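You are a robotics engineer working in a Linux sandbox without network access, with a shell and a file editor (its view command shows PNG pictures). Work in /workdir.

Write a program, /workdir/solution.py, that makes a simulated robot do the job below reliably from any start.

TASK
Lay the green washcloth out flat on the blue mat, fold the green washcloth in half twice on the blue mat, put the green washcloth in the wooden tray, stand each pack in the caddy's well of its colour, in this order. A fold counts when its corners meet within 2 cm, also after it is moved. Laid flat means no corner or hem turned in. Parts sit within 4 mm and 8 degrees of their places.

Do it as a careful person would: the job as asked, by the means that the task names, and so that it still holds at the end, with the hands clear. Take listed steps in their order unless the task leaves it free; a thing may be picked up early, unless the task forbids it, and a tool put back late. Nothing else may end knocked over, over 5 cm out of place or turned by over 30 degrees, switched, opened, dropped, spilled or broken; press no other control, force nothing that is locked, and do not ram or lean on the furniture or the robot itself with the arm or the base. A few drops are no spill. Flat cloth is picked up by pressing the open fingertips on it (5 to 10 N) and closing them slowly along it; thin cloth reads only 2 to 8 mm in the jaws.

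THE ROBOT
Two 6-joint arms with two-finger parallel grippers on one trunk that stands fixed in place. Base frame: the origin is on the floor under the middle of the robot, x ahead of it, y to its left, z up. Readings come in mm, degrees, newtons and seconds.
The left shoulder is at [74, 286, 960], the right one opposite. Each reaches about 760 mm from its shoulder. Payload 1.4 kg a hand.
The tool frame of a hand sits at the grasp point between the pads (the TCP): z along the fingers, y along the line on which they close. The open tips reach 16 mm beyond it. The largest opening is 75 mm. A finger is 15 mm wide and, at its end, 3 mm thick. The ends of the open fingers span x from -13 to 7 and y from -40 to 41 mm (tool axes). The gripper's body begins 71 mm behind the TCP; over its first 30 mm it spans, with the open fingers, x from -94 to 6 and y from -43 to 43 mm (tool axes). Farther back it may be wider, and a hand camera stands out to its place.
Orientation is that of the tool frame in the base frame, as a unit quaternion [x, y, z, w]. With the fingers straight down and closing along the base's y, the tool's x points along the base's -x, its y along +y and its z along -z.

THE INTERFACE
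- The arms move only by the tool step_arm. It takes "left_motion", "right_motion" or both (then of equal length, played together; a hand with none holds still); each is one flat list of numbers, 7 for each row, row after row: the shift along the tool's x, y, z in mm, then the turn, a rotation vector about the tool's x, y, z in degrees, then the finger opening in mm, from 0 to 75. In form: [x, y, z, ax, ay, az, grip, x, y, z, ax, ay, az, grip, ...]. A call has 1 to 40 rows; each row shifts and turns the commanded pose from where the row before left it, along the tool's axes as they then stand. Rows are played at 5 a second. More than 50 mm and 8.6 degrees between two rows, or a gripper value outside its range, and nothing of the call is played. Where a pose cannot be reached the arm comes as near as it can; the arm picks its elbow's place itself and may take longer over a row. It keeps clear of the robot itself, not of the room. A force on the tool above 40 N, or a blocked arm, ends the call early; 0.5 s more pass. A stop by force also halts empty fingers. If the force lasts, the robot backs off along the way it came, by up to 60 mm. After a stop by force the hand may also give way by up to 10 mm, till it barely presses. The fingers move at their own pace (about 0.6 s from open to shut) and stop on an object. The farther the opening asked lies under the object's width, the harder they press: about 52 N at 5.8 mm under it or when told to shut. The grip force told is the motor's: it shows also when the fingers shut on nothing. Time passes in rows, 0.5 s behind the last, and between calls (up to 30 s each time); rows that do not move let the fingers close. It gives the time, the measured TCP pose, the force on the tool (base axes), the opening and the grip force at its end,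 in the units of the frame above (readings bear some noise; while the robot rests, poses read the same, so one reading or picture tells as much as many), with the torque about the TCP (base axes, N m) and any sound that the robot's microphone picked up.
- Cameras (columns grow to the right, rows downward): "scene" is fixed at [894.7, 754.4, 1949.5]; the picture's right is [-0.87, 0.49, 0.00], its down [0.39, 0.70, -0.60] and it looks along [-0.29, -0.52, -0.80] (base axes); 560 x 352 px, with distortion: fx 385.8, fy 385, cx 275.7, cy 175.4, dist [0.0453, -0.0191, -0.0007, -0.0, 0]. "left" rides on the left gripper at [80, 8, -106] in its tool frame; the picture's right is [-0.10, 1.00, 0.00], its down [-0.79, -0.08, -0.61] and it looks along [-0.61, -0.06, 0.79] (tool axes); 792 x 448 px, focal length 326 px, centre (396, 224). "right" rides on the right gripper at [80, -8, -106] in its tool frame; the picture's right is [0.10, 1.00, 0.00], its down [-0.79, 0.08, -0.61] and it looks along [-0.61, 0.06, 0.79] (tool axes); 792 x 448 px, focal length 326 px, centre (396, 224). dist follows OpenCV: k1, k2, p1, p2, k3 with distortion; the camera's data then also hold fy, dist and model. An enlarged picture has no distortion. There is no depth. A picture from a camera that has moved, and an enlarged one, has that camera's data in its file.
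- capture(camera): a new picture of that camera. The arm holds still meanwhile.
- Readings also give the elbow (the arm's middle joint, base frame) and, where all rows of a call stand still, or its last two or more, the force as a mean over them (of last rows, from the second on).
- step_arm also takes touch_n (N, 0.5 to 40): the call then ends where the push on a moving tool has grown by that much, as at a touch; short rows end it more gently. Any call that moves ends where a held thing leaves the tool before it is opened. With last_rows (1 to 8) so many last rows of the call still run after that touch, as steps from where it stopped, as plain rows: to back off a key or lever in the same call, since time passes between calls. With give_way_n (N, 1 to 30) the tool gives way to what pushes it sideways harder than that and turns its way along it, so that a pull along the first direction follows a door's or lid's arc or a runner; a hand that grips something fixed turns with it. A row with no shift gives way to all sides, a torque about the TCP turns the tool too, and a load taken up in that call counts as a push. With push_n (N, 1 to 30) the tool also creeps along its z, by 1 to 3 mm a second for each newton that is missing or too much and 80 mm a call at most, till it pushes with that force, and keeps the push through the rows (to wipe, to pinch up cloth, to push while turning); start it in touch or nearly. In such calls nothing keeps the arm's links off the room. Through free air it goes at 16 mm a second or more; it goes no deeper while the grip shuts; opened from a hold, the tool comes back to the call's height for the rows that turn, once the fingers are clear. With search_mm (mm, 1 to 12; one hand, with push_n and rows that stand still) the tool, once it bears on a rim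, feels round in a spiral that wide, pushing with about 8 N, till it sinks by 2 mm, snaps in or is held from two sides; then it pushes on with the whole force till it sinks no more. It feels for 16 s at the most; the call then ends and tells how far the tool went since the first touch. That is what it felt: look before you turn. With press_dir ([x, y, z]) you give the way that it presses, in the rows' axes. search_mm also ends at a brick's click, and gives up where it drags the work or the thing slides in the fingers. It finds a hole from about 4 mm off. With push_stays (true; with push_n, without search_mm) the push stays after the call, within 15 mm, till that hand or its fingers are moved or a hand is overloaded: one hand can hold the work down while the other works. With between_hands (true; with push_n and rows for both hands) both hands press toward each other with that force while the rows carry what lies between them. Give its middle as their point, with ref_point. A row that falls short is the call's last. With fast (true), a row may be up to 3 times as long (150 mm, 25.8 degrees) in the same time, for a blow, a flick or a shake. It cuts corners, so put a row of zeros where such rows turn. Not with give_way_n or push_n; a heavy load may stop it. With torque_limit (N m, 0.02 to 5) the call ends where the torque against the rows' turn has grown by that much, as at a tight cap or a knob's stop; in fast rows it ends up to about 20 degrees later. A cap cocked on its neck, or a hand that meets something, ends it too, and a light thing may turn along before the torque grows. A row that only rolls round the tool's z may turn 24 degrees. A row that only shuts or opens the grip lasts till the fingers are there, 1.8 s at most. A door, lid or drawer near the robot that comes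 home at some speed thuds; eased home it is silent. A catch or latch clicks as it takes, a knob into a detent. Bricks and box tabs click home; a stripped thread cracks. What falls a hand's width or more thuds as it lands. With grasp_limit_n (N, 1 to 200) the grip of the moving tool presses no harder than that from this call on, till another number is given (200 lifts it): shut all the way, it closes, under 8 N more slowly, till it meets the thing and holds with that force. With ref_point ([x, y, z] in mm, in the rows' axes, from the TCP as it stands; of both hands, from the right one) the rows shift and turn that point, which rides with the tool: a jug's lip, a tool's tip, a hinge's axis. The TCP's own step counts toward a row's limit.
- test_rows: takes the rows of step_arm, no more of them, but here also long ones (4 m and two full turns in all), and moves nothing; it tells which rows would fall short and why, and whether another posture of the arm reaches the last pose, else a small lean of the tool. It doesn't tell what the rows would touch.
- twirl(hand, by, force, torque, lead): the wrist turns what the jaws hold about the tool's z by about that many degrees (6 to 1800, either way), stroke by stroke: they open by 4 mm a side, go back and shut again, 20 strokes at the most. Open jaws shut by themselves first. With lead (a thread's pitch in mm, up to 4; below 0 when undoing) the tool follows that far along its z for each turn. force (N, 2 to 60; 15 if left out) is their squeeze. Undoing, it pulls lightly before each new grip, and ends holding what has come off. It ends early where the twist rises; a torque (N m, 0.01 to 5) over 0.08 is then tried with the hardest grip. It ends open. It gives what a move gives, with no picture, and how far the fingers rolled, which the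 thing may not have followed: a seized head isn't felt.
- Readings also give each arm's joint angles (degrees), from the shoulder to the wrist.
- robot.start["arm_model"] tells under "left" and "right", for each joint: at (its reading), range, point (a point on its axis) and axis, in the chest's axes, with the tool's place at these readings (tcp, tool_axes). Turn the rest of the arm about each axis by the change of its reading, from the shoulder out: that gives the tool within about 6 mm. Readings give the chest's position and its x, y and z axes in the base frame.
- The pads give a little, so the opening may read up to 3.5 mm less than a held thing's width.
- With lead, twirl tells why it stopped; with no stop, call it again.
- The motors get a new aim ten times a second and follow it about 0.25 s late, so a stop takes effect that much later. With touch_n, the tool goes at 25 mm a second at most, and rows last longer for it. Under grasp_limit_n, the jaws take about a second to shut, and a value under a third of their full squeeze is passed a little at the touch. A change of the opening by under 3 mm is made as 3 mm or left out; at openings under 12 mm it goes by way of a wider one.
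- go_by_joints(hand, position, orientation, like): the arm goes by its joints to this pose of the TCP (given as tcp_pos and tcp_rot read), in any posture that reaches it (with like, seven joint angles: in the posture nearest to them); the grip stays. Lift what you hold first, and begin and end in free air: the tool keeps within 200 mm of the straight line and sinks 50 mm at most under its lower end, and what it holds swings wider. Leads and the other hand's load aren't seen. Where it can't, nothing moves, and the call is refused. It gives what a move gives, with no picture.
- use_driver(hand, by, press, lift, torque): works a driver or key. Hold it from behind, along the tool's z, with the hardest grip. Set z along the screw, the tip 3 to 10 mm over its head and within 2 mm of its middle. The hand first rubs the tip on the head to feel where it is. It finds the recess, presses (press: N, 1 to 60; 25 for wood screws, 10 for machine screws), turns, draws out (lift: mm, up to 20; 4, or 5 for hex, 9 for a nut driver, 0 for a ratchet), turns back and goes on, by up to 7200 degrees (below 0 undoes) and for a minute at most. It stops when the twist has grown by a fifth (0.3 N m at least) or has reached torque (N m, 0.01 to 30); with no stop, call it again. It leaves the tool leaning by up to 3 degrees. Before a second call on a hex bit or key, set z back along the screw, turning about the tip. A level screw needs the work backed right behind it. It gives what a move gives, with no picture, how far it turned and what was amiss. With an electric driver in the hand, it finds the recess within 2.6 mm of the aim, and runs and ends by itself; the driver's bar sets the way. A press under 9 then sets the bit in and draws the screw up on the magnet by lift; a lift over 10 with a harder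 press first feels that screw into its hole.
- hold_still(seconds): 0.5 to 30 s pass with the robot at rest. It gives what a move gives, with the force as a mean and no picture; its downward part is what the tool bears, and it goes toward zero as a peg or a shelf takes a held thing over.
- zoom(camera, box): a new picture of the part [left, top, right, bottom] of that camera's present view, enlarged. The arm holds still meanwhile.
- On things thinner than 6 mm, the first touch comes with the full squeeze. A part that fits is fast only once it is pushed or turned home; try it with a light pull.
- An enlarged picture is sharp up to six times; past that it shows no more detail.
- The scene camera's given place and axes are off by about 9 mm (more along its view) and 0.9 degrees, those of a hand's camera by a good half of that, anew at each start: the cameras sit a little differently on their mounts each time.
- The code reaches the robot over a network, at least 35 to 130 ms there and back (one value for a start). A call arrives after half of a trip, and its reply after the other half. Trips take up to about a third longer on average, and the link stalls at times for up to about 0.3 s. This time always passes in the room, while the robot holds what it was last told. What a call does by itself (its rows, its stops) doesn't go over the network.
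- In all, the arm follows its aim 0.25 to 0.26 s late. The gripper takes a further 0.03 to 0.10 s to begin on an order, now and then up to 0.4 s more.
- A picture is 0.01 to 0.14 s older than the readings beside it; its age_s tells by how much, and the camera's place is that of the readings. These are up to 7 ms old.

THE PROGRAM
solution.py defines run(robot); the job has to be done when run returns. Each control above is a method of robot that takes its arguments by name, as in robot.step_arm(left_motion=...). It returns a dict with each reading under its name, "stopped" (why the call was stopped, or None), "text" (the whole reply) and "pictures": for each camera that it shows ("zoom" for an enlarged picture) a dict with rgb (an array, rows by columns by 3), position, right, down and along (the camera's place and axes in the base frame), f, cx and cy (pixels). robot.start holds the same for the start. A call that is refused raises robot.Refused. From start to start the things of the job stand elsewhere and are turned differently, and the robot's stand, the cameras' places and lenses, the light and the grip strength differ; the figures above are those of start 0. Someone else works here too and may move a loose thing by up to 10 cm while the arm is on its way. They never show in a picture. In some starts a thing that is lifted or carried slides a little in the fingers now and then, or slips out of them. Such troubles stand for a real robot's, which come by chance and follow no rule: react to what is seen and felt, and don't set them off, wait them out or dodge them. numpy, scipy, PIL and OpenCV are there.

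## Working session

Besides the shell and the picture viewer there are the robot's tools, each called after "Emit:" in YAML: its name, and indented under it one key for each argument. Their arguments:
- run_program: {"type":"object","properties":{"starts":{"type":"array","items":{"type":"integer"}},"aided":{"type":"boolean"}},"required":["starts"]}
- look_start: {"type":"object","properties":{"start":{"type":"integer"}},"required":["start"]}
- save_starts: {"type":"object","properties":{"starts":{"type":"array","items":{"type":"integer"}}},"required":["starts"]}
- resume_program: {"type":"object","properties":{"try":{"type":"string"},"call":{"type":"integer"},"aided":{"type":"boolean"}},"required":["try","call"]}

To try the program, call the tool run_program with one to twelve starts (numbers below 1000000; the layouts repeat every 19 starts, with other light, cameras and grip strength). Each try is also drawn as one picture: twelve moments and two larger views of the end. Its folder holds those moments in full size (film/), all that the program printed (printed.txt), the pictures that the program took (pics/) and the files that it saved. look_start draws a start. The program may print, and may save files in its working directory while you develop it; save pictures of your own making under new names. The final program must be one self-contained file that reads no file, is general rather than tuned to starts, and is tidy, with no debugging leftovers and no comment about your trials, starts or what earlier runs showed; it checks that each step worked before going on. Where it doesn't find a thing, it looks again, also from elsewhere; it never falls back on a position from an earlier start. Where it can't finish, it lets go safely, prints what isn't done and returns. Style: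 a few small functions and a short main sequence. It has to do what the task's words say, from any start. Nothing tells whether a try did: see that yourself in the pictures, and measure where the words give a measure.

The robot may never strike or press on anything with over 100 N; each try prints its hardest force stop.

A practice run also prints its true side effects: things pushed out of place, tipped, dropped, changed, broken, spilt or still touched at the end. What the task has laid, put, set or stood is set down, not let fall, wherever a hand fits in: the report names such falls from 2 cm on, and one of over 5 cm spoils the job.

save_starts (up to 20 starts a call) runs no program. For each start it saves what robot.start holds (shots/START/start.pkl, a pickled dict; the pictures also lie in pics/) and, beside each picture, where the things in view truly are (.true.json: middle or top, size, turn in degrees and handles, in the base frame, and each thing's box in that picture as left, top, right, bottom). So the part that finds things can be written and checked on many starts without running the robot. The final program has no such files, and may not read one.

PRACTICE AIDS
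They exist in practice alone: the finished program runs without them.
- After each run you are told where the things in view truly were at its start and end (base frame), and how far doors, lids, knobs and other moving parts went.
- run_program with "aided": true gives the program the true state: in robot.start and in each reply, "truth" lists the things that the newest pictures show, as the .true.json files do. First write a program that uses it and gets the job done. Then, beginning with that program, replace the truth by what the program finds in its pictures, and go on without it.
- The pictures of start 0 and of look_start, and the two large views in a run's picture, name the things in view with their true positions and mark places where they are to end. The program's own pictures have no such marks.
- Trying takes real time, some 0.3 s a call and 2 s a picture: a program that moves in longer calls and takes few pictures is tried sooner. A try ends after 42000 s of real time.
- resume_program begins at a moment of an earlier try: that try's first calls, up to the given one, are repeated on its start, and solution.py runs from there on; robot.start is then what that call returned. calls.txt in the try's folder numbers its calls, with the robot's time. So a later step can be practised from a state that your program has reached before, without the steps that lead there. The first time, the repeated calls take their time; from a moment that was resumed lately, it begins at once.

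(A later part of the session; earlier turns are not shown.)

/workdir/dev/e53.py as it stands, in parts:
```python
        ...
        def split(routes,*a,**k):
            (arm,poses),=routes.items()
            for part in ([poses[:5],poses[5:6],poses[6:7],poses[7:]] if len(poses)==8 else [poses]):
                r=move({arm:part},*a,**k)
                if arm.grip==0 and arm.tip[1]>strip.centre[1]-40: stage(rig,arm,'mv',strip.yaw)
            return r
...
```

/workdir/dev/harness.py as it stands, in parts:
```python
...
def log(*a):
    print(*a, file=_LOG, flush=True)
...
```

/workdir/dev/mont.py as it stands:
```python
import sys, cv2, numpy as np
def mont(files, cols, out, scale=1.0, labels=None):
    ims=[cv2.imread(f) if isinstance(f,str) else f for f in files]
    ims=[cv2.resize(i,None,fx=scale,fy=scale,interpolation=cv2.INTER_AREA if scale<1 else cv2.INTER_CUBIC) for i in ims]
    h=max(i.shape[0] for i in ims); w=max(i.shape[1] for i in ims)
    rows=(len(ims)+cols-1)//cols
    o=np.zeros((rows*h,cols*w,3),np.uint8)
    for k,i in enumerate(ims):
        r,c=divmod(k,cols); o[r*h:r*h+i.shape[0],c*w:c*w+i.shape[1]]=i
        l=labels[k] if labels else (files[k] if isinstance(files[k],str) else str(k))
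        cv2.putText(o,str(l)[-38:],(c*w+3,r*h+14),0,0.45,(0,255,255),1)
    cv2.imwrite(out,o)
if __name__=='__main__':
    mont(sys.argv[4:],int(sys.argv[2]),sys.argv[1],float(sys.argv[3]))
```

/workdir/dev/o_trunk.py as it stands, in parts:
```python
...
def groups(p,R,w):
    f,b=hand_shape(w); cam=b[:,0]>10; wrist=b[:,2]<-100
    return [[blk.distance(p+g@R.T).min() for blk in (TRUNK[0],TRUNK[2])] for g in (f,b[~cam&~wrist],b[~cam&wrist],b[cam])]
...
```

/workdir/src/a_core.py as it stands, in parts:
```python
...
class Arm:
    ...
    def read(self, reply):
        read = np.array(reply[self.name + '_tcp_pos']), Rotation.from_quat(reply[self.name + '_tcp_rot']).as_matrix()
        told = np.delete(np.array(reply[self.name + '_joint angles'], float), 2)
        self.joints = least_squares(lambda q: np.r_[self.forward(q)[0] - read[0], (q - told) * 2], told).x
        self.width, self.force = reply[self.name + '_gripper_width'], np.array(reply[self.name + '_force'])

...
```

```bash
cd /workdir; awk '/CHECKPOINT into_tray1/{f=1} /CHECKPOINT packs/{f=0} f' runs/118_start50/log.txt | cut -c1-210; grep -n -B12 'CHECKPOINT into_tray1' runs/118_start50/log.txt | cut -c1-250; ls runs/118_start50/pics | sed -n '90,170p' | grep png | tr '\n' ' '
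```

```text
CHECKPOINT into_tray1 145
  #146 t=250.4 rt=1.8 step_arm 11  l:[508.5, 275.0, 930.3] F[-0.2, 0.0, -0.8] w0.0 r:[295.3, -383.5, 1001.1] F[-1.1, 0.4, -0.7] w40.0
  #147 t=250.4 rt=0.6 capture  {'camera': 'left'}
  #148 t=253.5 rt=2.1 step_arm 11  l:[334.3, 98.0, 830.3] F[-0.7, -0.3, -0.4] w75.1
  #149 t=253.5 rt=0.6 zoom  {'camera': 'left', 'box': [214, 0, 558, 194]}
view_corners (S([380.6, 39.2] [134.5, 132.2] yaw -3.3 a 0.26 u 0)) -> ([324.4, 104.3] R(-48,18) [0.4, 1.13])
  #150 t=253.5 rt=0.5 capture  {'camera': 'left'}
realign (S([380.6, 39.2] [134.5, 132.2] yaw -3.3 a 0.26 u 0) [324.4, 104.3] 100) -> [3.3, -3.3, 1.0]
  #151 t=255.2 rt=1.1 step_arm 5  l:[335.1, 100.9, 781.8] F[-0.8, 0.0, -0.1] w75.1
  #152 t=256.5 rt=0.9 step_arm 4  l:[339.3, 98.3, 784.0] F[-1.0, 0.7, -0.5] w75.1
  #153 t=257.9 rt=4.1 step_arm 4  l:[336.5, 101.3, 758.5] F[0.4, -0.8, 0.7] w75.1
  #154 t=258.6 rt=2.6 step_arm 1  l:[336.3, 101.2, 755.6] F[-1.0, 2.2, 4.8] w74.7
  #155 t=259.4 rt=2.7 step_arm 1  l:[336.1, 101.0, 755.5] F[-1.6, 2.2, 6.0] w74.7
  #156 t=260.1 rt=2.5 step_arm 1  l:[336.2, 101.2, 755.5] F[-2.4, 2.8, 7.0] w74.7
  #157 t=275.1 rt=57.9 step_arm 13  l:[337.1, 98.2, 755.3] F[-2.0, 0.9, 7.4] w8.1
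  #158 t=276.2 rt=5.4 step_arm 3  l:[338.0, 95.1, 769.7] F[-0.5, 0.9, -0.5] w8.1
pinch ({left:([342.0, 90.5] R(-48,18))}) -> True
PINCH [('l', 75, 8.1)]
  #159 t=277.6 rt=4.6 step_arm 4  l:[337.8, 98.8, 805.8] F[-0.1, -0.2, -1.4] w8.1
  #160 t=277.6 rt=0.6 capture  {'camera': 'left'}
  #161 t=280.6 rt=12.1 step_arm 12  l:[370.8, 64.9, 969.2] F[-1.6, 1.5, -1.6] w8.1
take_pad (left S([380.6, 39.2] [134.5, 132.2] yaw -3.3 a 0.26 u 0)) -> True
  #162 t=286.2 rt=24.9 step_arm 25  l:[736.8, 294.3, 967.8] F[-1.8, -0.1, -0.6] w6.3
  #163 t=290.7 rt=18.8 step_arm 20  l:[622.0, 245.5, 760.3] F[2.4, 0.2, -0.7] w6.3
  #164 t=303.1 rt=37.6 step_arm 11  l:[621.3, 242.7, 759.9] F[1.5, -0.5, -1.0] w44.0
  #165 t=305.4 rt=5.1 step_arm 9  l:[607.7, 241.0, 855.5] F[1.6, -0.1, -0.2] w44.0
  #166 t=309.6 rt=5.2 step_arm 18  l:[620.8, 247.5, 828.0] F[-1.0, -0.1, -0.2] w0.0
into_tray (S([380.6, 39.2] [134.5, 132.2] yaw -3.3 a 0.26 u 0)) -> True
  #167 t=309.6 rt=0.6 capture  {'camera': 'scene'}
TRUE into_tray [[615, 241, 748], [681, 207, 749], [608, 242, 760], [612, 235, 753]] mid [697. 277. 761.] open 0.29 top 784.0 spread 81
    into_tray D(-15,9|748) C(53,-21|749) B(-22,10|760) A(-17,3|753)
  #168 t=309.6 rt=0.3 capture  {'camera': 'scene'}
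  #169 t=310.7 rt=0.6 go_by_joints  {'hand': 'left', 'position': [624.8375137202335, 248.8550452383613, 842.2115060125627], 'orientation': [-0.20083324578115372, 0.9480897226234991, 0.04706583128308355, 0.24202
  #170 t=312.9 rt=1.3 step_arm 8  l:[536.9, 274.6, 984.0] F[-2.4, -0.8, -1.2] w0.0 r:[296.6, -383.8, 1001.6] F[0.0, -0.4, -0.6] w40.0
  #171 t=312.9 rt=0.4 capture  {'camera': 'left'}
  #172 t=315.4 rt=1.3 step_arm 5  l:[537.4, 274.2, 985.3] F[-0.1, 0.3, 0.9] w75.1
  #173 t=315.4 rt=0.5 capture  {'camera': 'left'}
SEE 6 S([708.3, 280.8] [160.5, 152.0] yaw -12.4 a 0.32 u 0) views 2 lack 20.7 fill 0.833 [[615, 241], [681, 207], [608, 242], [612, 235]] [748.0, 749.0, 760.0, 753.0] 0.29 spread 81
is_in_tray (S([708.3, 280.8] [160.5, 152.0] yaw -12.4 a 0.32 u 0)) -> True
182-  #138 t=239.5 rt=5.0 step_arm 36  l:[383.0, 29.8, 893.8] F[-0.3, -0.3, 0.7] w0.0 r:[295.2, -383.8, 1000.8] F[-0.9, -0.5, -0.7] w40.0
183-  #139 t=239.5 rt=0.7 capture  {'camera': 'left'}
184-  #140 t=241.9 rt=1.4 step_arm 5  l:[383.4, 30.6, 893.8] F[1.1, -0.1, -0.1] w75.1
185-  #141 t=241.9 rt=0.6 capture  {'camera': 'left'}
186-SEE 5 S([380.6, 39.2] [134.5, 132.2] yaw -3.3 a 0.26 u 0) views 2 lack 8.7 fill 0.950 [[328, 107], [324, 104], [323, 91], [322, 101]] [755.0, 744.0, 767.0, 759.0] 0.27 spread 17
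187-  #142 t=242.9 rt=0.5 go_by_joints  {'hand': 'left', 'position': [383.2322209895217, 29.48928336531523, 894.1717808642857], 'orientation': [0.8634332590233109, 0.43221793583331336, 0.22596034441098198, -0.12888982081624722]}
188-  #143 t=247.4 rt=2.6 step_arm 20  l:[334.8, 98.7, 830.3] F[-0.7, 0.5, -0.7] w75.1
189-  #144 t=247.4 rt=0.8 zoom  {'camera': 'left', 'box': [212, 0, 557, 194]}
190-view_corners (S([380.6, 39.2] [134.5, 132.2] yaw -3.3 a 0.26 u 0)) -> ([324.4, 104.3] R(-48,18) [0.22, 1.37])
191-  #145 t=247.4 rt=0.5 capture  {'camera': 'left'}
192-is_smooth (S([380.6, 39.2] [134.5, 132.2] yaw -3.3 a 0.26 u 0)) -> True
193-is_pad (S([380.6, 39.2] [134.5, 132.2] yaw -3.3 a 0.26 u 0)) -> True
194:CHECKPOINT into_tray1 145
144_left.png 152_left.png 154_left.png 159_scene.png 160_scene.png 162_left.png 164_left.png 168_zoom.png 169_left.png 171_left.png 173_zoom.png 174_left.png 185_left.png 194_scene.png 195_scene.png 198_left.png 200_left.png 203_right.png 206_right.png 209_right.png 211_right.png 214_right.png 217_right.png 229_right.png 230_zoom.png 234_right.png 235_zoom.png 244_right.png 247_right.png 256_right.png 257_zoom.png 261_right.png 262_zoom.png 270_right.png 274_right.png 284_right.png 287_right.png 289_right.png 291_right.png 293_right.png 295_right.png 
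```

```bash
cd /workdir; cat dev/e48.py; cat dev/harness.py
```

```text
# full job, aided, with story logging
exec(open('/workdir/dev/e27.py').read()); trace('pinch_top','spread_out','take_pad','take_flap','stretch','push_clear','view_corners')
_pinch=pinch
def pinch(rig,spots,*a,**k):
    w={arm:arm.grip for arm in spots}; r=_pinch(rig,spots,*a,**k); log('PINCH',[(arm.name[0],w[arm],arm.width) for arm in spots]); return r
# ---------------------------------------------------------------- dev harness
import pickle, time, traceback
np.set_printoptions(suppress=True, linewidth=220, precision=1)
_LOG = open('log.txt', 'w')
def log(*a):
    print(*a, file=_LOG, flush=True)
class Spy:
    def __init__(s, robot, n=0):
        s.r, s.n, s.start, s.Refused, s.truth, s.t0, s.clock, s.pics = robot, n, robot.start, robot.Refused, {}, time.time(), 0, []
        s.note(robot.start)
    def note(s, rep):
        for t in rep.get('truth') or []: s.truth[t['name']] = t
        s.clock = rep.get('clock', s.clock)
    def __getattr__(s, name):
        f = getattr(s.r, name)
        def g(**k):
            s.n += 1; t = time.time(); rep = f(**k); s.note(rep)
            o = {a: b for a, b in k.items() if 'motion' not in a}
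            hs = [a[:-7] for a in k if 'motion' in a]
            extra = [l for l in rep['text'].split('\n') if not l.startswith(('left_', 'right_', 'chest', 'clock', 'left joints allow', 'right joints allow', 'taken')) and 'times; it has' not in l]
            log(f'  #{s.n} t={s.clock} rt={time.time()-t:.1f} {name}', len(k[hs[0]+'_motion'])//7 if hs else '', o or '',
                *([f"{h[0]}:{rep[h+'_tcp_pos']} F{rep[h+'_force']} w{rep[h+'_gripper_width']}" for h in hs] if name == 'step_arm' else []), *extra)
            return rep
        return g
def _plain(o):
    return {k: v.__dict__ if isinstance(v, (Block, Shape)) else v for k, v in o.__dict__.items() if k not in ('robot', 'left', 'right', 'arms', 'reply', 'play', 'look')}
def save(rig, tag, **more):
    pickle.dump(dict(rig=_plain(rig), arms=[a.__dict__ for a in rig.arms], n=rig.robot.n, truth=rig.robot.truth, more=more), open(f'ck_{tag}.pkl', 'wb'))
    log('CHECKPOINT', tag, rig.robot.n)
def load(robot, path, fresh=None):
    d = pickle.load(open(path, 'rb')); rig = Rig.__new__(Rig); rig.__dict__.update(d['rig'])
    rig.robot = Spy(robot, d['n']); rig.robot.truth = d['truth']
    rig.left, rig.right = rig.arms = Arm('left'), Arm('right')
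    for a, s in zip(rig.arms, d['arms']): a.__dict__.update(s); a.errors = np.r_[a.errors, 0, 0][:17]; a.lag, a.droop = JOINT_LAG, np.zeros(6); a.lens = getattr(a, 'lens', None) or dict(f=326, cx=396, cy=224)
    if getattr(rig, 'wall', None) is None: rig.wall = Block([0, rig.mat[1] - 1540], 3000, (4000, 2000))
    elif isinstance(rig.wall, dict): w = rig.wall; rig.wall = Block([0, 0], 0); rig.wall.__dict__.update(w)
    if isinstance(getattr(rig, 'tray', None), dict): w = rig.tray; rig.tray = Shape.__new__(Shape); rig.tray.__dict__.update(w)
    if fresh:
        rig.robot.n = fresh
        for a in rig.arms: a.read(robot.start); a.forget_command(); a.stopped = True; a.grip = 0.0 if a.width < 15 else min(75.0, a.width)
    return rig, d['more']
def dump_view(v):
    return dict(rgb=v.rgb, focal=v.focal, centre=v.centre, place=v.place, axes=v.axes, arm=getattr(getattr(v, 'arm', None), 'name', None),
                joints=getattr(v, 'joints', None), way=getattr(v, 'way', None), width=getattr(v, 'width', None))
def scene_zoom(rig, point, radius, name=None):
    s = pickle.load(open(rig.start_file, 'rb'))['pictures']['scene'] if hasattr(rig, 'start_file') else rig.scene
    v = View(s); c = v.pixels(np.array(point, float)); r = radius * s['f'] / norm(np.array(point) - v.place)
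    box = [int(max(0, c[0]-1.6*r)), int(max(0, c[1]-r)), int(min(560, c[0]+1.6*r)), int(min(352, c[1]+r))]
    p = rig.robot.zoom(camera='scene', box=box)['pictures']['zoom']
    if name: cv2.imwrite(f'z_{name}.png', p['rgb'][..., ::-1])
    return p
def start(robot):
    rig = Rig(Spy(robot)); rig.scene = robot.start['pictures']['scene']
    return rig
def tilt_for(a, p, zs, yaw, least=0):
    for t in range(least, 90, 2):
        if all(a.reaches(tip_pose(p, z, facing(yaw, t))) for z in zs): return facing(yaw, t)
def cloth_truth(rig, tag=''):
    rig.robot.capture(camera='scene'); t = rig.robot.truth['green washcloth']
    log('CLOTH', tag, t['own_corners'], t['lies_open'], t['top_z']); return np.array(t['own_corners'])
def _brief(x):
    if isinstance(x, (Arm, Pack)): return x.name
    if isinstance(x, Shape): return 'S(%s %s yaw %.1f a %.2f u %d)' % (_brief(x.centre), _brief(x.size), x.yaw, x.area / CLOTH ** 2, len(x.unseen))
    if isinstance(x, np.ndarray): return str(x.round(2 if x.size and np.abs(x).max() <= 1.5 else 1).tolist()) if x.size <= 8 else ('R(%.0f,%.0f)' % (yaw_of(x), tilt_of(x)) if x.shape == (3, 3) else f'<{x.shape}>')
    if isinstance(x, (tuple, list)): return '(' + ' '.join(map(_brief, x[:8])) + ')'
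    if isinstance(x, dict): return '{' + ' '.join(_brief(k) + ':' + _brief(v) for k, v in x.items()) + '}'
    if isinstance(x, (float, np.floating)): return '%.2f' % x
    return str(x) if isinstance(x, (int, str, bool, np.bool_, np.integer, type(None))) else '.'
def trace(*names):
    def wrapped(name, f):
        def g(*a, **k):
            r = f(*a, **k); log(name, _brief([x for x in a if _brief(x).strip('(). ')]), '->', _brief(r)); return r
        return g
    for name in names: globals()[name] = wrapped(name, globals()[name])
def top_view(view, shape, centre=None, half=200, marks=(), scale=1.0, z=744):
    c = shape.centre if centre is None else centre
    g = level_grid(c - half, c + half, 1 / scale, z)[::-1, ::-1]; px = view.pixels(g).astype(np.float32)
    im = cv2.remap(view.rgb[..., ::-1].copy(), px[..., 0], px[..., 1], cv2.INTER_LINEAR)
    P = lambda p: tuple(int(round(v)) for v in ((c + half - p[:2]) * scale)[::-1])
    if shape is not None:
        for p in shape.outline[::2]: cv2.circle(im, P(p), 0, (0, 0, 255), -1)
        for k, inw, b in shape.corners():
            p = shape.outline[k]; cv2.line(im, P(p), P(p + 22 * inw), (255, 255, 255), 1); cv2.putText(im, '%d' % b, P(p - 12 * inw), 0, .45, (0, 255, 255), 1)
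    for m in marks: cv2.circle(im, P(np.array(m)), 3, (255, 0, 255), 1)
    return im

def gaps(rig, tag):
    """true corners, near to far"""
    if not rig.robot.truth: return
    rig.robot.capture(camera='scene'); t = rig.robot.truth['green washcloth']; C = np.array(t['own_corners'], float); C[:, :2] += rig.off
    log('TRUE', tag, C.round().astype(int).tolist(), 'mid', np.round(np.array(t['centre']) + at(rig.off, 0)), 'open', t['lies_open'], 'top', t['top_z'], 'spread %.0f' % max(norm(a[:2] - b[:2]) for a in C for b in C)); return C
def watch_cloth():
    """draw each outline that see_cloth gives"""
    global see_cloth
    inner, count = see_cloth, [0]
    def seen(rig, *a, **k):
        views, lk = [], rig.look
        def look(*b): views.append(lk(*b)); return views[-1]
        rig.look = look
        try: sh = inner(rig, *a, **k)
        finally: del rig.look
        t = rig.robot.truth.get('green washcloth'); C = np.array(t['own_corners'])[:, :2] + rig.off if t else ()
        pickle.dump((sh.__dict__, C), open('sh_%02d.pkl' % (count[0] + 1), 'wb'))
        count[0] += 1; cv2.imwrite('t_%02d.png' % count[0], top_view(views[0], sh, marks=C, z=sh.levels[-1], half=190 if sh.size.max() > 170 else 95, scale=1 if sh.size.max() > 170 else 2))
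        log('SEE', count[0], _brief(sh), 'views', len(views), 'lack %.1f fill %.3f' % (max(norm(sh.outline - c).min() for c in sh.box), sh.area / sh.size.prod()), *([np.round(C).astype(int).tolist(), [c[2] for c in t['own_corners']], t['lies_open'], 'spread %.0f' % max(norm(a - b) for a in C for b in C)] if t else []))
        return sh
    see_cloth = seen
def layers(rig, tag, yaw=None):
    """true corners from the bottom up, about their middle, in the axes of yaw"""
    C = gaps(rig, tag)
    if C is None: return
    P = (C[:, :2] - C[:, :2].mean(0)) @ turn('z', yaw or 0)[:2, :2]
    log('   ', tag, ' '.join('%s(%.0f,%.0f|%d)' % (n, *p, z) for n, p, z in zip('DCBA', P, C[:, 2]))); return C
def job():
    import json, fcntl
    with open('/workdir/dev/queue.json', 'r+') as f:
        fcntl.flock(f, fcntl.LOCK_EX); q = json.load(f); f.seek(0); f.truncate(); json.dump(q[1:], f)
    log('JOB', q[0]); return q[0]
def limit(rig, seconds):
    inner, t0 = rig.play, time.time()
    def play(*a, **k):
        if time.time() - t0 > seconds: raise RuntimeError('time limit')
        return inner(*a, **k)
    rig.play = play
def resume(robot, *paths):
    """the checkpoint whose joints match the start"""
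    import glob, re
    def miss(path):
        d = pickle.load(open(path, 'rb'))
        return sum(norm(a['joints'] - np.delete(np.array(robot.start[a['name'] + '_joint angles'], float), 2)) for a in d['arms'])
    path = min((f for p in paths for f in glob.glob('/workdir/runs/' + p)), key=miss); log('RESUME', path, miss(path))
    rig, more = load(robot, path)
    rig.scene = robot.capture(camera='scene')['pictures']['scene']
    return rig, more
```

```bash
cd /workdir; P=runs/118_start50/pics; ls $P | grep png | sed -n '30,50p' | tr '\n' ' '; python3 dev/mont.py /tmp/m.png 2 0.9 $P/168_zoom.png $P/174_left.png $P/185_left.png $P/198_left.png $P/200_left.png runs/118_start50/t_06.png
```

```text
100_scene.png 103_left.png 105_left.png 106_scene.png 109_left.png 110_right.png 122_left.png 124_left.png 125_right.png 127_left.png 128_right.png 134_scene.png 135_scene.png 138_left.png 140_left.png 144_left.png 152_left.png 154_left.png 159_scene.png 160_scene.png 162_left.png 
```

View /tmp/m.png

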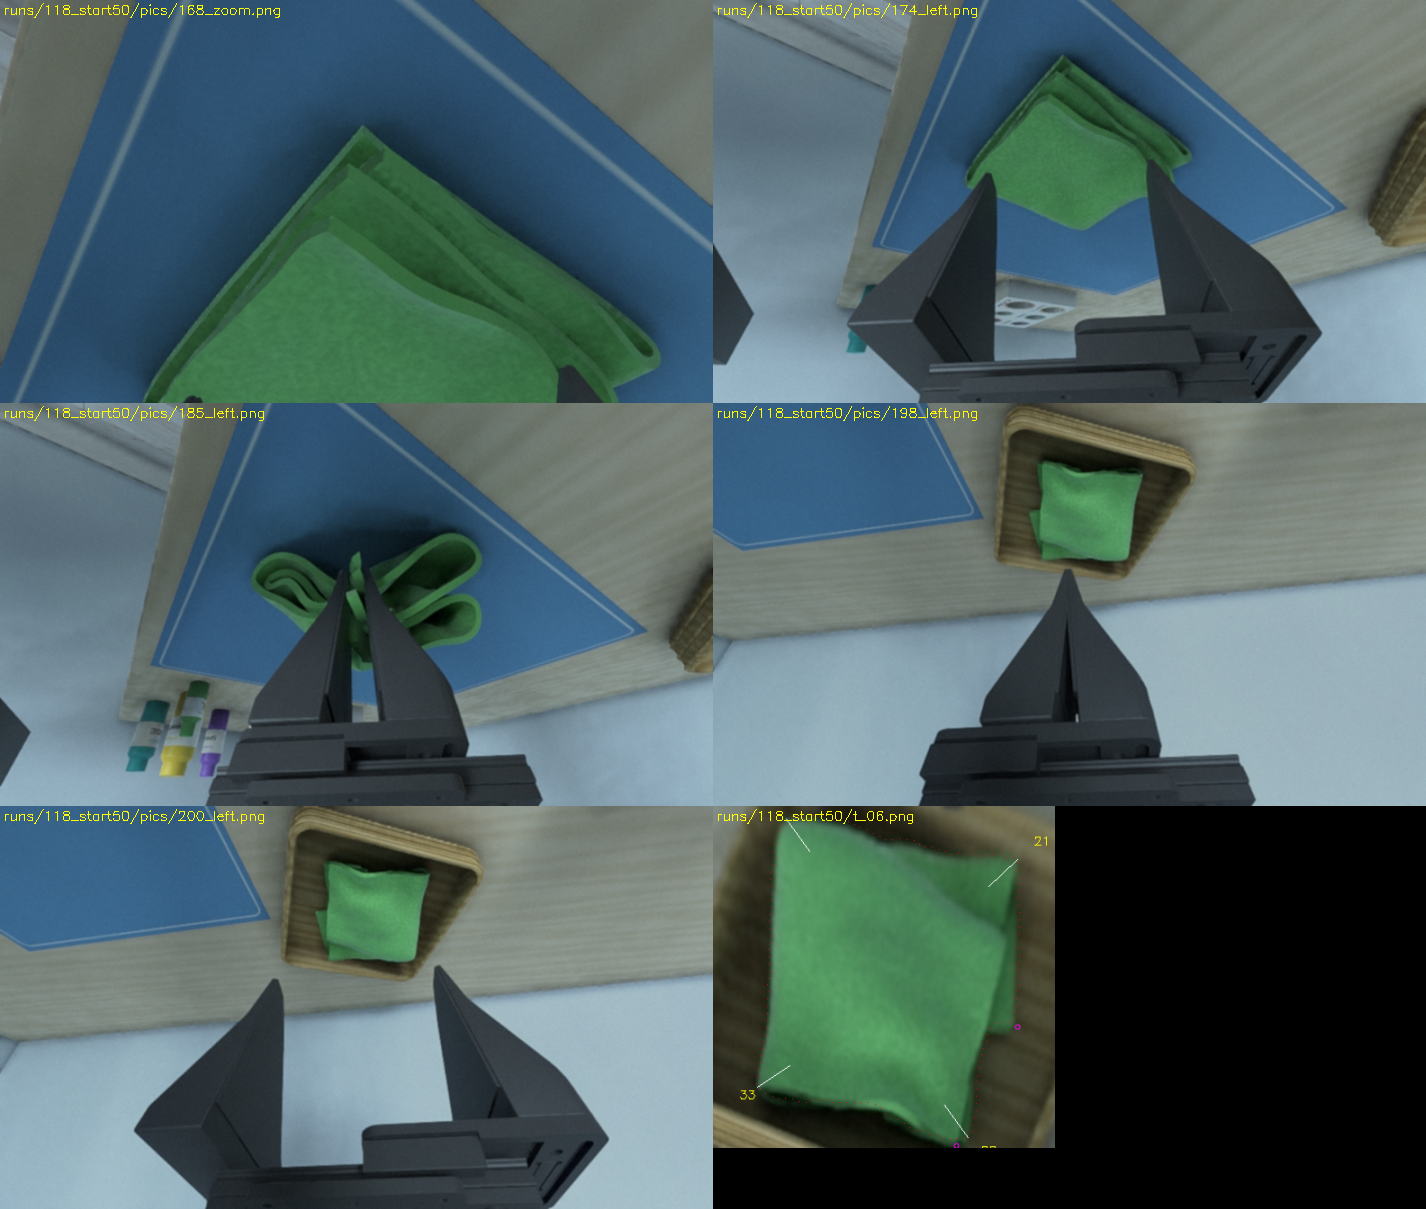

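```bash
cd /workdir; cat > dev/carrystat.py <<'E'
import glob,re,sys
for d in sorted(glob.glob('runs/*')):
    n=int(d.split('/')[1][:3])
    if n<int(sys.argv[1]): continue
    try: L=open(d+'/log.txt').read().split('\n')
    except: continue
    for i,l in enumerate(L):
        if l.startswith('take_pad') and l.endswith('True'):
            ws=[re.search(r' w([\d.]+)',x) for x in L[i-8:i+5] if ' step_arm' in x]
            ws=[float(w.group(1)) for w in ws if w]
            see=next((x for x in L[i:] if x.startswith('SEE')),'')
            vc=next((x for x in L[i::-1] if x.startswith('view_corners')),'')
            pre=next((x for x in L[i::-1] if x.startswith('SEE')),'')
            m=re.search(r'\] \[([\d., ]+)\] yaw \S+ a (\S+).*lack (\S+) fill (\S+).*spread (\d+)',see)
            print(d[5:],[w for w in ws if w<20],m.groups() if m else '', 'pad',pre[-9:], vc[vc.rfind('['):][:40])
E
python3 dev/carrystat.py 88 | cut -c1-190
```

```text
088_start19 [9.0, 9.0, 9.0, 9.0, 7.2, 7.2] ('129.4, 145.4', '0.26', '15.4', '0.898', '28') pad spread 18 
088_start20 [7.4, 7.4, 7.4, 7.4, 6.6, 6.6] ('157.2, 136.2', '0.30', '13.6', '0.910', '51') pad spread 13 
088_start21 [8.1, 8.0, 8.0, 8.0, 7.1, 7.1] ('150.5, 139.4', '0.29', '15.6', '0.885', '13') pad spread 10 
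088_start22 [7.6, 7.6, 7.6, 7.6, 7.0, 7.0] ('145.0, 140.0', '0.27', '23.9', '0.870', '8') pad spread 15 
088_start23 [7.7, 7.7, 7.7, 7.7, 7.3, 7.3] ('149.2, 141.1', '0.28', '25.8', '0.862', '17') pad spread 17 
088_start24 [7.9, 7.9, 7.9, 7.6, 6.8, 6.8] ('156.8, 132.3', '0.28', '29.7', '0.868', '65') pad spread 22 
088_start26 [8.2, 8.2, 8.2, 8.2, 7.7, 7.4] ('154.2, 135.2', '0.30', '13.2', '0.932', '14') pad  spread 9 
092_start27 [7.0, 7.0, 7.0, 7.0, 5.8] ('149.4, 150.5', '0.31', '21.7', '0.879', '25') pad spread 31 
092_start28 [7.2, 7.2, 7.2, 6.9, 6.3] ('143.2, 142.2', '0.29', '14.9', '0.907', '12') pad spread 10 
092_start29 [8.6, 8.6, 8.6, 8.6, 8.2] ('144.4, 139.1', '0.28', '15.1', '0.910', '15') pad spread 14 
092_start30 [10.1, 9.8, 9.8, 9.8, 9.4] ('150.9, 144.5', '0.30', '16.3', '0.888', '42') pad spread 27 
092_start38 [11.1, 11.1, 11.1, 10.7, 10.4] ('141.9, 145.7', '0.27', '37.7', '0.847', '16') pad spread 12 
092_start39 [9.7, 9.5, 9.5, 9.5, 8.8] ('137.5, 136.2', '0.27', '11.0', '0.932', '13') pad spread 15 
092_start43 [8.4, 8.4, 8.4, 8.4, 7.2] ('135.8, 142.3', '0.27', '16.4', '0.892', '16') pad  spread 7 
092_start44 [7.7, 7.4, 7.4, 7.4, 6.4] ('163.2, 137.5', '0.32', '16.5', '0.916', '41') pad spread 26 
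109_start31 [9.7, 9.7, 9.7, 9.5, 7.8, 7.8] ('151.0, 140.1', '0.29', '16.6', '0.888', '13') pad spread 14 [-6.0, 7.9, 6.4, -4.8])
109_start32 [8.6, 8.6, 8.5, 8.5, 7.7, 7.7] ('136.5, 135.5', '0.27', '10.0', '0.926', '11') pad spread 16 [-8.6])
109_start33 [10.5, 10.5, 10.5, 10.5, 9.9, 9.9] ('150.3, 138.0', '0.29', '18.5', '0.910', '15') pad spread 18 [-5.4, -12.2, -13.7, -5.0])
109_start35 [7.5, 7.5, 7.5, 7.3, 6.2, 6.2] ('144.2, 140.0', '0.28', '24.5', '0.883', '14') pad  spread 9 [-6.6, 1.6, -5.6])
109_start36 [8.7, 8.7, 8.7, 8.7, 8.3, 8.3] ('134.8, 144.7', '0.28', '15.4', '0.928', '19') pad spread 22 [-7.9, -7.2])
109_start37 [8.5, 8.5, 8.5, 8.5, 7.4, 7.4] ('144.0, 134.8', '0.28', '11.6', '0.925', '13') pad spread 13 [-4.3, -3.7])
109_start40 [8.5, 8.5, 8.5, 8.5, 7.8, 7.8] ('149.9, 135.5', '0.29', '10.3', '0.929', '16') pad  spread 6 [-5.6, -5.4])
118_start41 [9.0, 9.0, 9.0, 8.8, 6.9, 6.8] ('142.9, 136.3', '0.27', '20.0', '0.903', '10') pad spread 11 [-5.0, 4.0, -4.5])
118_start42 [8.8, 8.8, 8.8, 8.8, 8.4, 8.4] ('149.6, 138.0', '0.30', '15.2', '0.926', '9') pad spread 12 [-7.6, -7.1])
118_start45 [8.8, 8.8, 8.8, 8.8, 8.5, 8.5] ('156.2, 134.6', '0.30', '11.9', '0.930', '7') pad  spread 9 [-4.2, 4.4, 3.0])
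118_start46 [8.9, 8.9, 8.9, 8.9, 7.0, 7.0] ('145.9, 143.8', '0.29', '24.3', '0.899', '15') pad spread 15 [-1.4])
118_start47 [8.1, 8.1, 8.1, 7.8, 7.4, 7.4] ('144.1, 146.6', '0.30', '17.4', '0.910', '14') pad spread 12 [-7.6])
118_start48 [8.3, 8.3, 8.3, 8.1, 7.8, 7.8] ('138.5, 141.3', '0.28', '16.9', '0.922', '9') pad spread 11 [-3.3, -2.1])
118_start49 [7.7, 7.7, 7.7, 7.7, 6.5, 6.5] ('135.1, 135.9', '0.27', '9.5', '0.932', '7') pad spread 11 [-11.9])
118_start50 [8.1, 8.1, 8.1, 8.1, 6.3, 6.3] ('160.5, 152.0', '0.32', '20.7', '0.833', '81') pad spread 17 [0.4, 1.13])
118_start51 [8.4, 8.4, 8.4, 8.4, 6.3, 6.3] ('140.1, 136.5', '0.28', '7.4', '0.945', '18') pad spread 12 [-2.6])
118_start53 [7.6, 7.6, 7.6, 7.6, 6.9, 6.9] ('139.4, 138.6', '0.27', '11.3', '0.904', '14') pad spread 16 [-6.1])
118_start57 [8.8, 8.8, 8.8, 8.8, 8.0, 8.0] ('139.2, 141.0', '0.27', '31.9', '0.875', '18') pad spread 14 [-7.4, -6.6])
118_start58 [7.4, 7.4, 7.4, 7.4, 6.4, 6.4] ('136.3, 138.6', '0.27', '9.9', '0.930', '8') pad spread 13 [-6.8, 0.4])
```

```bash
cd /workdir; cat dev/e49.py; cat dev/e27.py
```

```text
# tray step from a checkpoint, corners in the hand's frame after each call. JOB {set:{...}}
def inhand(rig,tag):
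    rig.robot.capture(camera='scene'); t=rig.robot.truth['green washcloth']; C=np.array(t['own_corners'],float); C[:,:2]+=rig.off
    a=rig.left; p,R=a.pose; H=(C-p)@R
    log('HAND %-8s w%.1f z%.0f'%(tag,a.width,a.tip[2]-TABLE),' '.join('%s(%.0f,%.0f,%.0f)'%(n,*h) for n,h in zip('DCBA',H)),'sp %.0f'%max(norm(x[:2]-y[:2]) for x in C for y in C))
def run(robot):
    J=job(); rig,more=resume(robot,'088*/ck_into_tray1.pkl'); limit(rig,400); globals().update(J.get('set',{}))
    exec(J.get('code',''),globals())
    pad=Shape.__new__(Shape); pad.__dict__.update(more['args'][0])
    inner=rig.play; on=[False]
    def play(rows,**k):
        r=inner(rows,**k)
        if rig.left.tip[2]<TABLE+35: on[0]=True
        if on[0]: inhand(rig,'%d rows'%len(next(iter(rows.values()))))
        return r
    rig.play=play
    try:
        into_tray(rig,pad); layers(rig,'END',pad.yaw)
    except Exception: log(traceback.format_exc())
watch_cloth(); trace('take_hem','free_corner','drag','slide','pinch','realign','free_hem','fold_once','fold_again','into_tray','set_down','watch_well')
exec(open('/workdir/dev/e15.py').read().split('def run(robot)')[0].replace("trace('grasp_pack','into_well','next_move')","trace('move_pack')").replace("; pickle.dump(DUMP,open('held.pkl','wb'))","; DUMP.clear()").replace('stocks>8','stocks>14'))
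def staged(name):
    f=globals()[name]; n=[0]
    def g(rig,*a,**k):
        n[0]+=1; save(rig,'%s%d'%(name,n[0]),args=[x.__dict__ for x in a]); r=f(rig,*a,**k); layers(rig,name,getattr(a[0],'yaw',0) if a else 0); return r
    globals()[name]=g
for n in ('lay_flat','fold_once','fold_again','into_tray'): staged(n)
def verdict(rig):
    T=rig.robot.truth; c=T['white hair wash caddy']; C=np.array(T['green washcloth']['own_corners'])[:,:2]
    offs=[(n[0],int(norm(np.array(T[m]['centre'][:2])-c['centre'][:2]-turn('z',c['yaw']+90)[:2,:2]@WELLS[n])),T[m].get('tilt')) for n,m in NAMES.items() if m in T]
    log('VERDICT spread %.0f'%max(norm(a-b) for a in C for b in C),*['%s%d/%s'%o for o in offs])
def run(robot):
    rig=start(robot); limit(rig,4200)
    try:
        views=calibrate(rig); find_wall(rig,views); T=rig.robot.truth
        rig.off=rig.mat[:2]-np.array(T['blue mat']['top'][:2]); see_tray(rig,views); log('MAT',rig.mat,'TRAY',_brief(rig.tray),T['wooden tray']['centre'][:2]+rig.off,T['wooden tray']['yaw'])
        put_cloth_away(rig); save(rig,'packs'); stand_packs(rig); stand_down(rig); verdict(rig); print('done')
    except Exception as e:
        log(traceback.format_exc()); print('EXC',e)
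```

```bash
cd /workdir; cat dev/endstat.py; python3 dev/endstat.py '109*' '118*' | cut -c1-200
```

```text
# pad and tray corner offsets in the pad's own axes (x away from the open edge, y toward the ends), layers L1..L4
exec(open('/workdir/dev/lib.py').read())
import re
T=lambda l:np.array(eval(re.search(r'\[\[.*?\]\]',l)[0]),float); mid=lambda l:np.array(re.search(r'mid \[(.*?)\]',l)[1].split(),float)
sp=lambda P:max(norm(x-y) for x in P for y in P); f=lambda v:'(%3.0f,%3.0f)'%tuple(v); rows=[]; quiet='-q' in sys.argv
def own(C,m): return (C[:,:2]-C[:,:2].mean(0))@turn('z',heading(m[:2]-C[:,:2].mean(0))+45)[:2,:2]
def three(P): return np.r_[P[1]-P[0],P[2]-P[3],(P[2]+P[3]-P[0]-P[1])/2]
for run in sorted(r for p in sys.argv[1:] for r in glob.glob('runs/'+p)):
  L=open(run+'/log.txt').read().split('\n')
  for k in [i for i,l in enumerate(L) if l.startswith('into_tray') and 'True' in l]:
    j=max(i for i in range(k) if L[i].startswith('CHECKPOINT into_tray'))
    lb=[l for l in L[:j] if l.startswith('TRUE')][-1]; le=[l for l in L[k:] if l.startswith('TRUE')][0]; B,E=T(lb),T(le); o=np.argsort(B[:,2]); b,e=own(B[o],mid(lb)),own(E[o],mid(le))
    rows.append((b,e))
    if not quiet: print(run[5:].ljust(11),'pad 2-1,3-4,flap',*map(f,three(b).reshape(3,2)),'sp %2.0f'%sp(b),'| tray',*map(f,three(e).reshape(3,2)),'sp %2.0f'%sp(e))
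B,E=(np.array([three(r[i]) for r in rows]) for i in (0,1))
for n,X in (('pad',B),('tray',E),('change',E-B)): print(n.ljust(6),'mean',X.mean(0).round(1),'sd',X.std(0).round(1))
print('slope',np.round([np.polyfit(B[:,i],E[:,i],1)[0] for i in range(6)],2),'r',np.round([np.corrcoef(B[:,i],E[:,i])[0,1] for i in range(6)],2))
P=np.array([r[1] for r in rows]); s=np.array([sp(p) for p in P]); print('tray spreads',np.sort(s).round().astype(int),'ok %.2f'%np.mean(s<=20))
Q=P.copy(); Q[:,2:]-=E.mean(0)[4:]; print('flap nulled ',np.sort([sp(p) for p in Q]).round().astype(int))
print('all nulled  ',np.sort([sp(p) for p in P-P.mean(0)]).round().astype(int))
109_start31 pad 2-1,3-4,flap (  6,  2) ( -0, 10) (  4,  6) sp 14 | tray (  2, -0) (  7,  5) ( -2, 10) sp 13
109_start32 pad 2-1,3-4,flap (  4,  6) ( -5, 10) ( 11,  1) sp 16 | tray (  4,  6) ( -6,  8) (  6,  2) sp 11
109_start33 pad 2-1,3-4,flap (  5,  9) ( -3,  9) ( 10,  6) sp 18 | tray ( -1,  8) (  1,  3) (  2,  9) sp 15
109_start35 pad 2-1,3-4,flap (  3,  8) ( -1,  2) (  7, -1) sp  9 | tray (  2,  9) ( -1, -3) (  6,  7) sp 14
109_start36 pad 2-1,3-4,flap (  0,  2) (  1, 13) ( 18,  4) sp 22 | tray ( -5, 11) ( 15, 12) (  5, -1) sp 19
109_start37 pad 2-1,3-4,flap (  1,  8) ( -4,  7) (  5,  5) sp 13 | tray (  3, 11) (  3,  7) ( -5,  4) sp 13
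109_start40 pad 2-1,3-4,flap ( -1,  4) ( -3, -0) (  3,  1) sp  6 | tray (  6, 15) ( -0, -2) ( -3,  2) sp 16
118_start41 pad 2-1,3-4,flap (  7,  7) ( -4,  7) (  3, -4) sp 11 | tray (  0,  9) ( -3,  4) ( -2,  3) sp 10
118_start42 pad 2-1,3-4,flap (  3,  5) (  0, 10) (  5,  2) sp 12 | tray ( -3,  4) (  2,  7) ( -2,  3) sp  9
118_start45 pad 2-1,3-4,flap (  6,  7) ( -1, -0) (  1, -4) sp  9 | tray (  4,  3) (  3,  3) ( -2, -2) sp  7
118_start46 pad 2-1,3-4,flap (  0,  5) ( -8, 10) (  4, -5) sp 15 | tray (  1, 12) (-12, -1) (  5,  2) sp 15
118_start47 pad 2-1,3-4,flap (  7, -0) (  5, 10) (  4,  1) sp 12 | tray ( -1, -5) ( 13,  5) ( -4,  7) sp 14
118_start48 pad 2-1,3-4,flap ( -3,  1) (  3, 11) (  3,  3) sp 11 | tray ( -5, -4) (  5,  7) ( -3,  1) sp  9
118_start49 pad 2-1,3-4,flap (  3,  3) ( -2,  7) (  8,  3) sp 11 | tray ( -2, -1) ( -2,  7) (  1, -0) sp  7
118_start50 pad 2-1,3-4,flap (  4,  3) ( -2, 10) ( -3,-10) sp 17 | tray ( 21, 71) ( -6, -5) (  7, 40) sp 81
118_start51 pad 2-1,3-4,flap (  3,  3) ( -2,  8) (  1, -7) sp 12 | tray (  6, 17) (  4,  3) ( -3,  4) sp 18
118_start53 pad 2-1,3-4,flap (  0, -2) (  2, 16) (  7,  3) sp 16 | tray (  1, -6) (  9, 10) ( -0,  3) sp 14
118_start57 pad 2-1,3-4,flap ( -1, -3) (  0, 12) (  5,  6) sp 14 | tray (-12, -7) (  7,  5) ( -8,  9) sp 18
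118_start58 pad 2-1,3-4,flap (  3,  6) ( -6,  8) (  7, -2) sp 13 | tray ( -6, -4) ( -5,  6) ( -0,  1) sp  8
pad    mean [ 2.7  3.8 -1.5  8.3  5.4  0.5] sd [2.7 3.3 3.1 4.  4.4 4.6]
tray   mean [ 0.8  7.9  1.8  4.2 -0.1  5.5] sd [ 6.5 16.6  6.6  4.4  4.1  8.8]
change mean [-1.8  4.1  3.3 -4.1 -5.6  5. ] sd [ 6.2 16.2  4.5  3.9  4.9 11.3]
slope [ 0.7  1.1  1.8  0.6  0.3 -0.7] r [ 0.3  0.2  0.8  0.6  0.3 -0.3]
tray spreads [ 7  7  8  9  9 10 11 13 13 14 14 14 15 15 16 18 18 19 81] ok 0.95
flap nulled  [ 8  9  9  9  9 10 10 12 12 13 13 14 14 14 16 18 18 19 76]
all nulled   [ 5  5  7  7  9 10 11 11 11 12 13 13 14 14 14 15 15 20 74]
```

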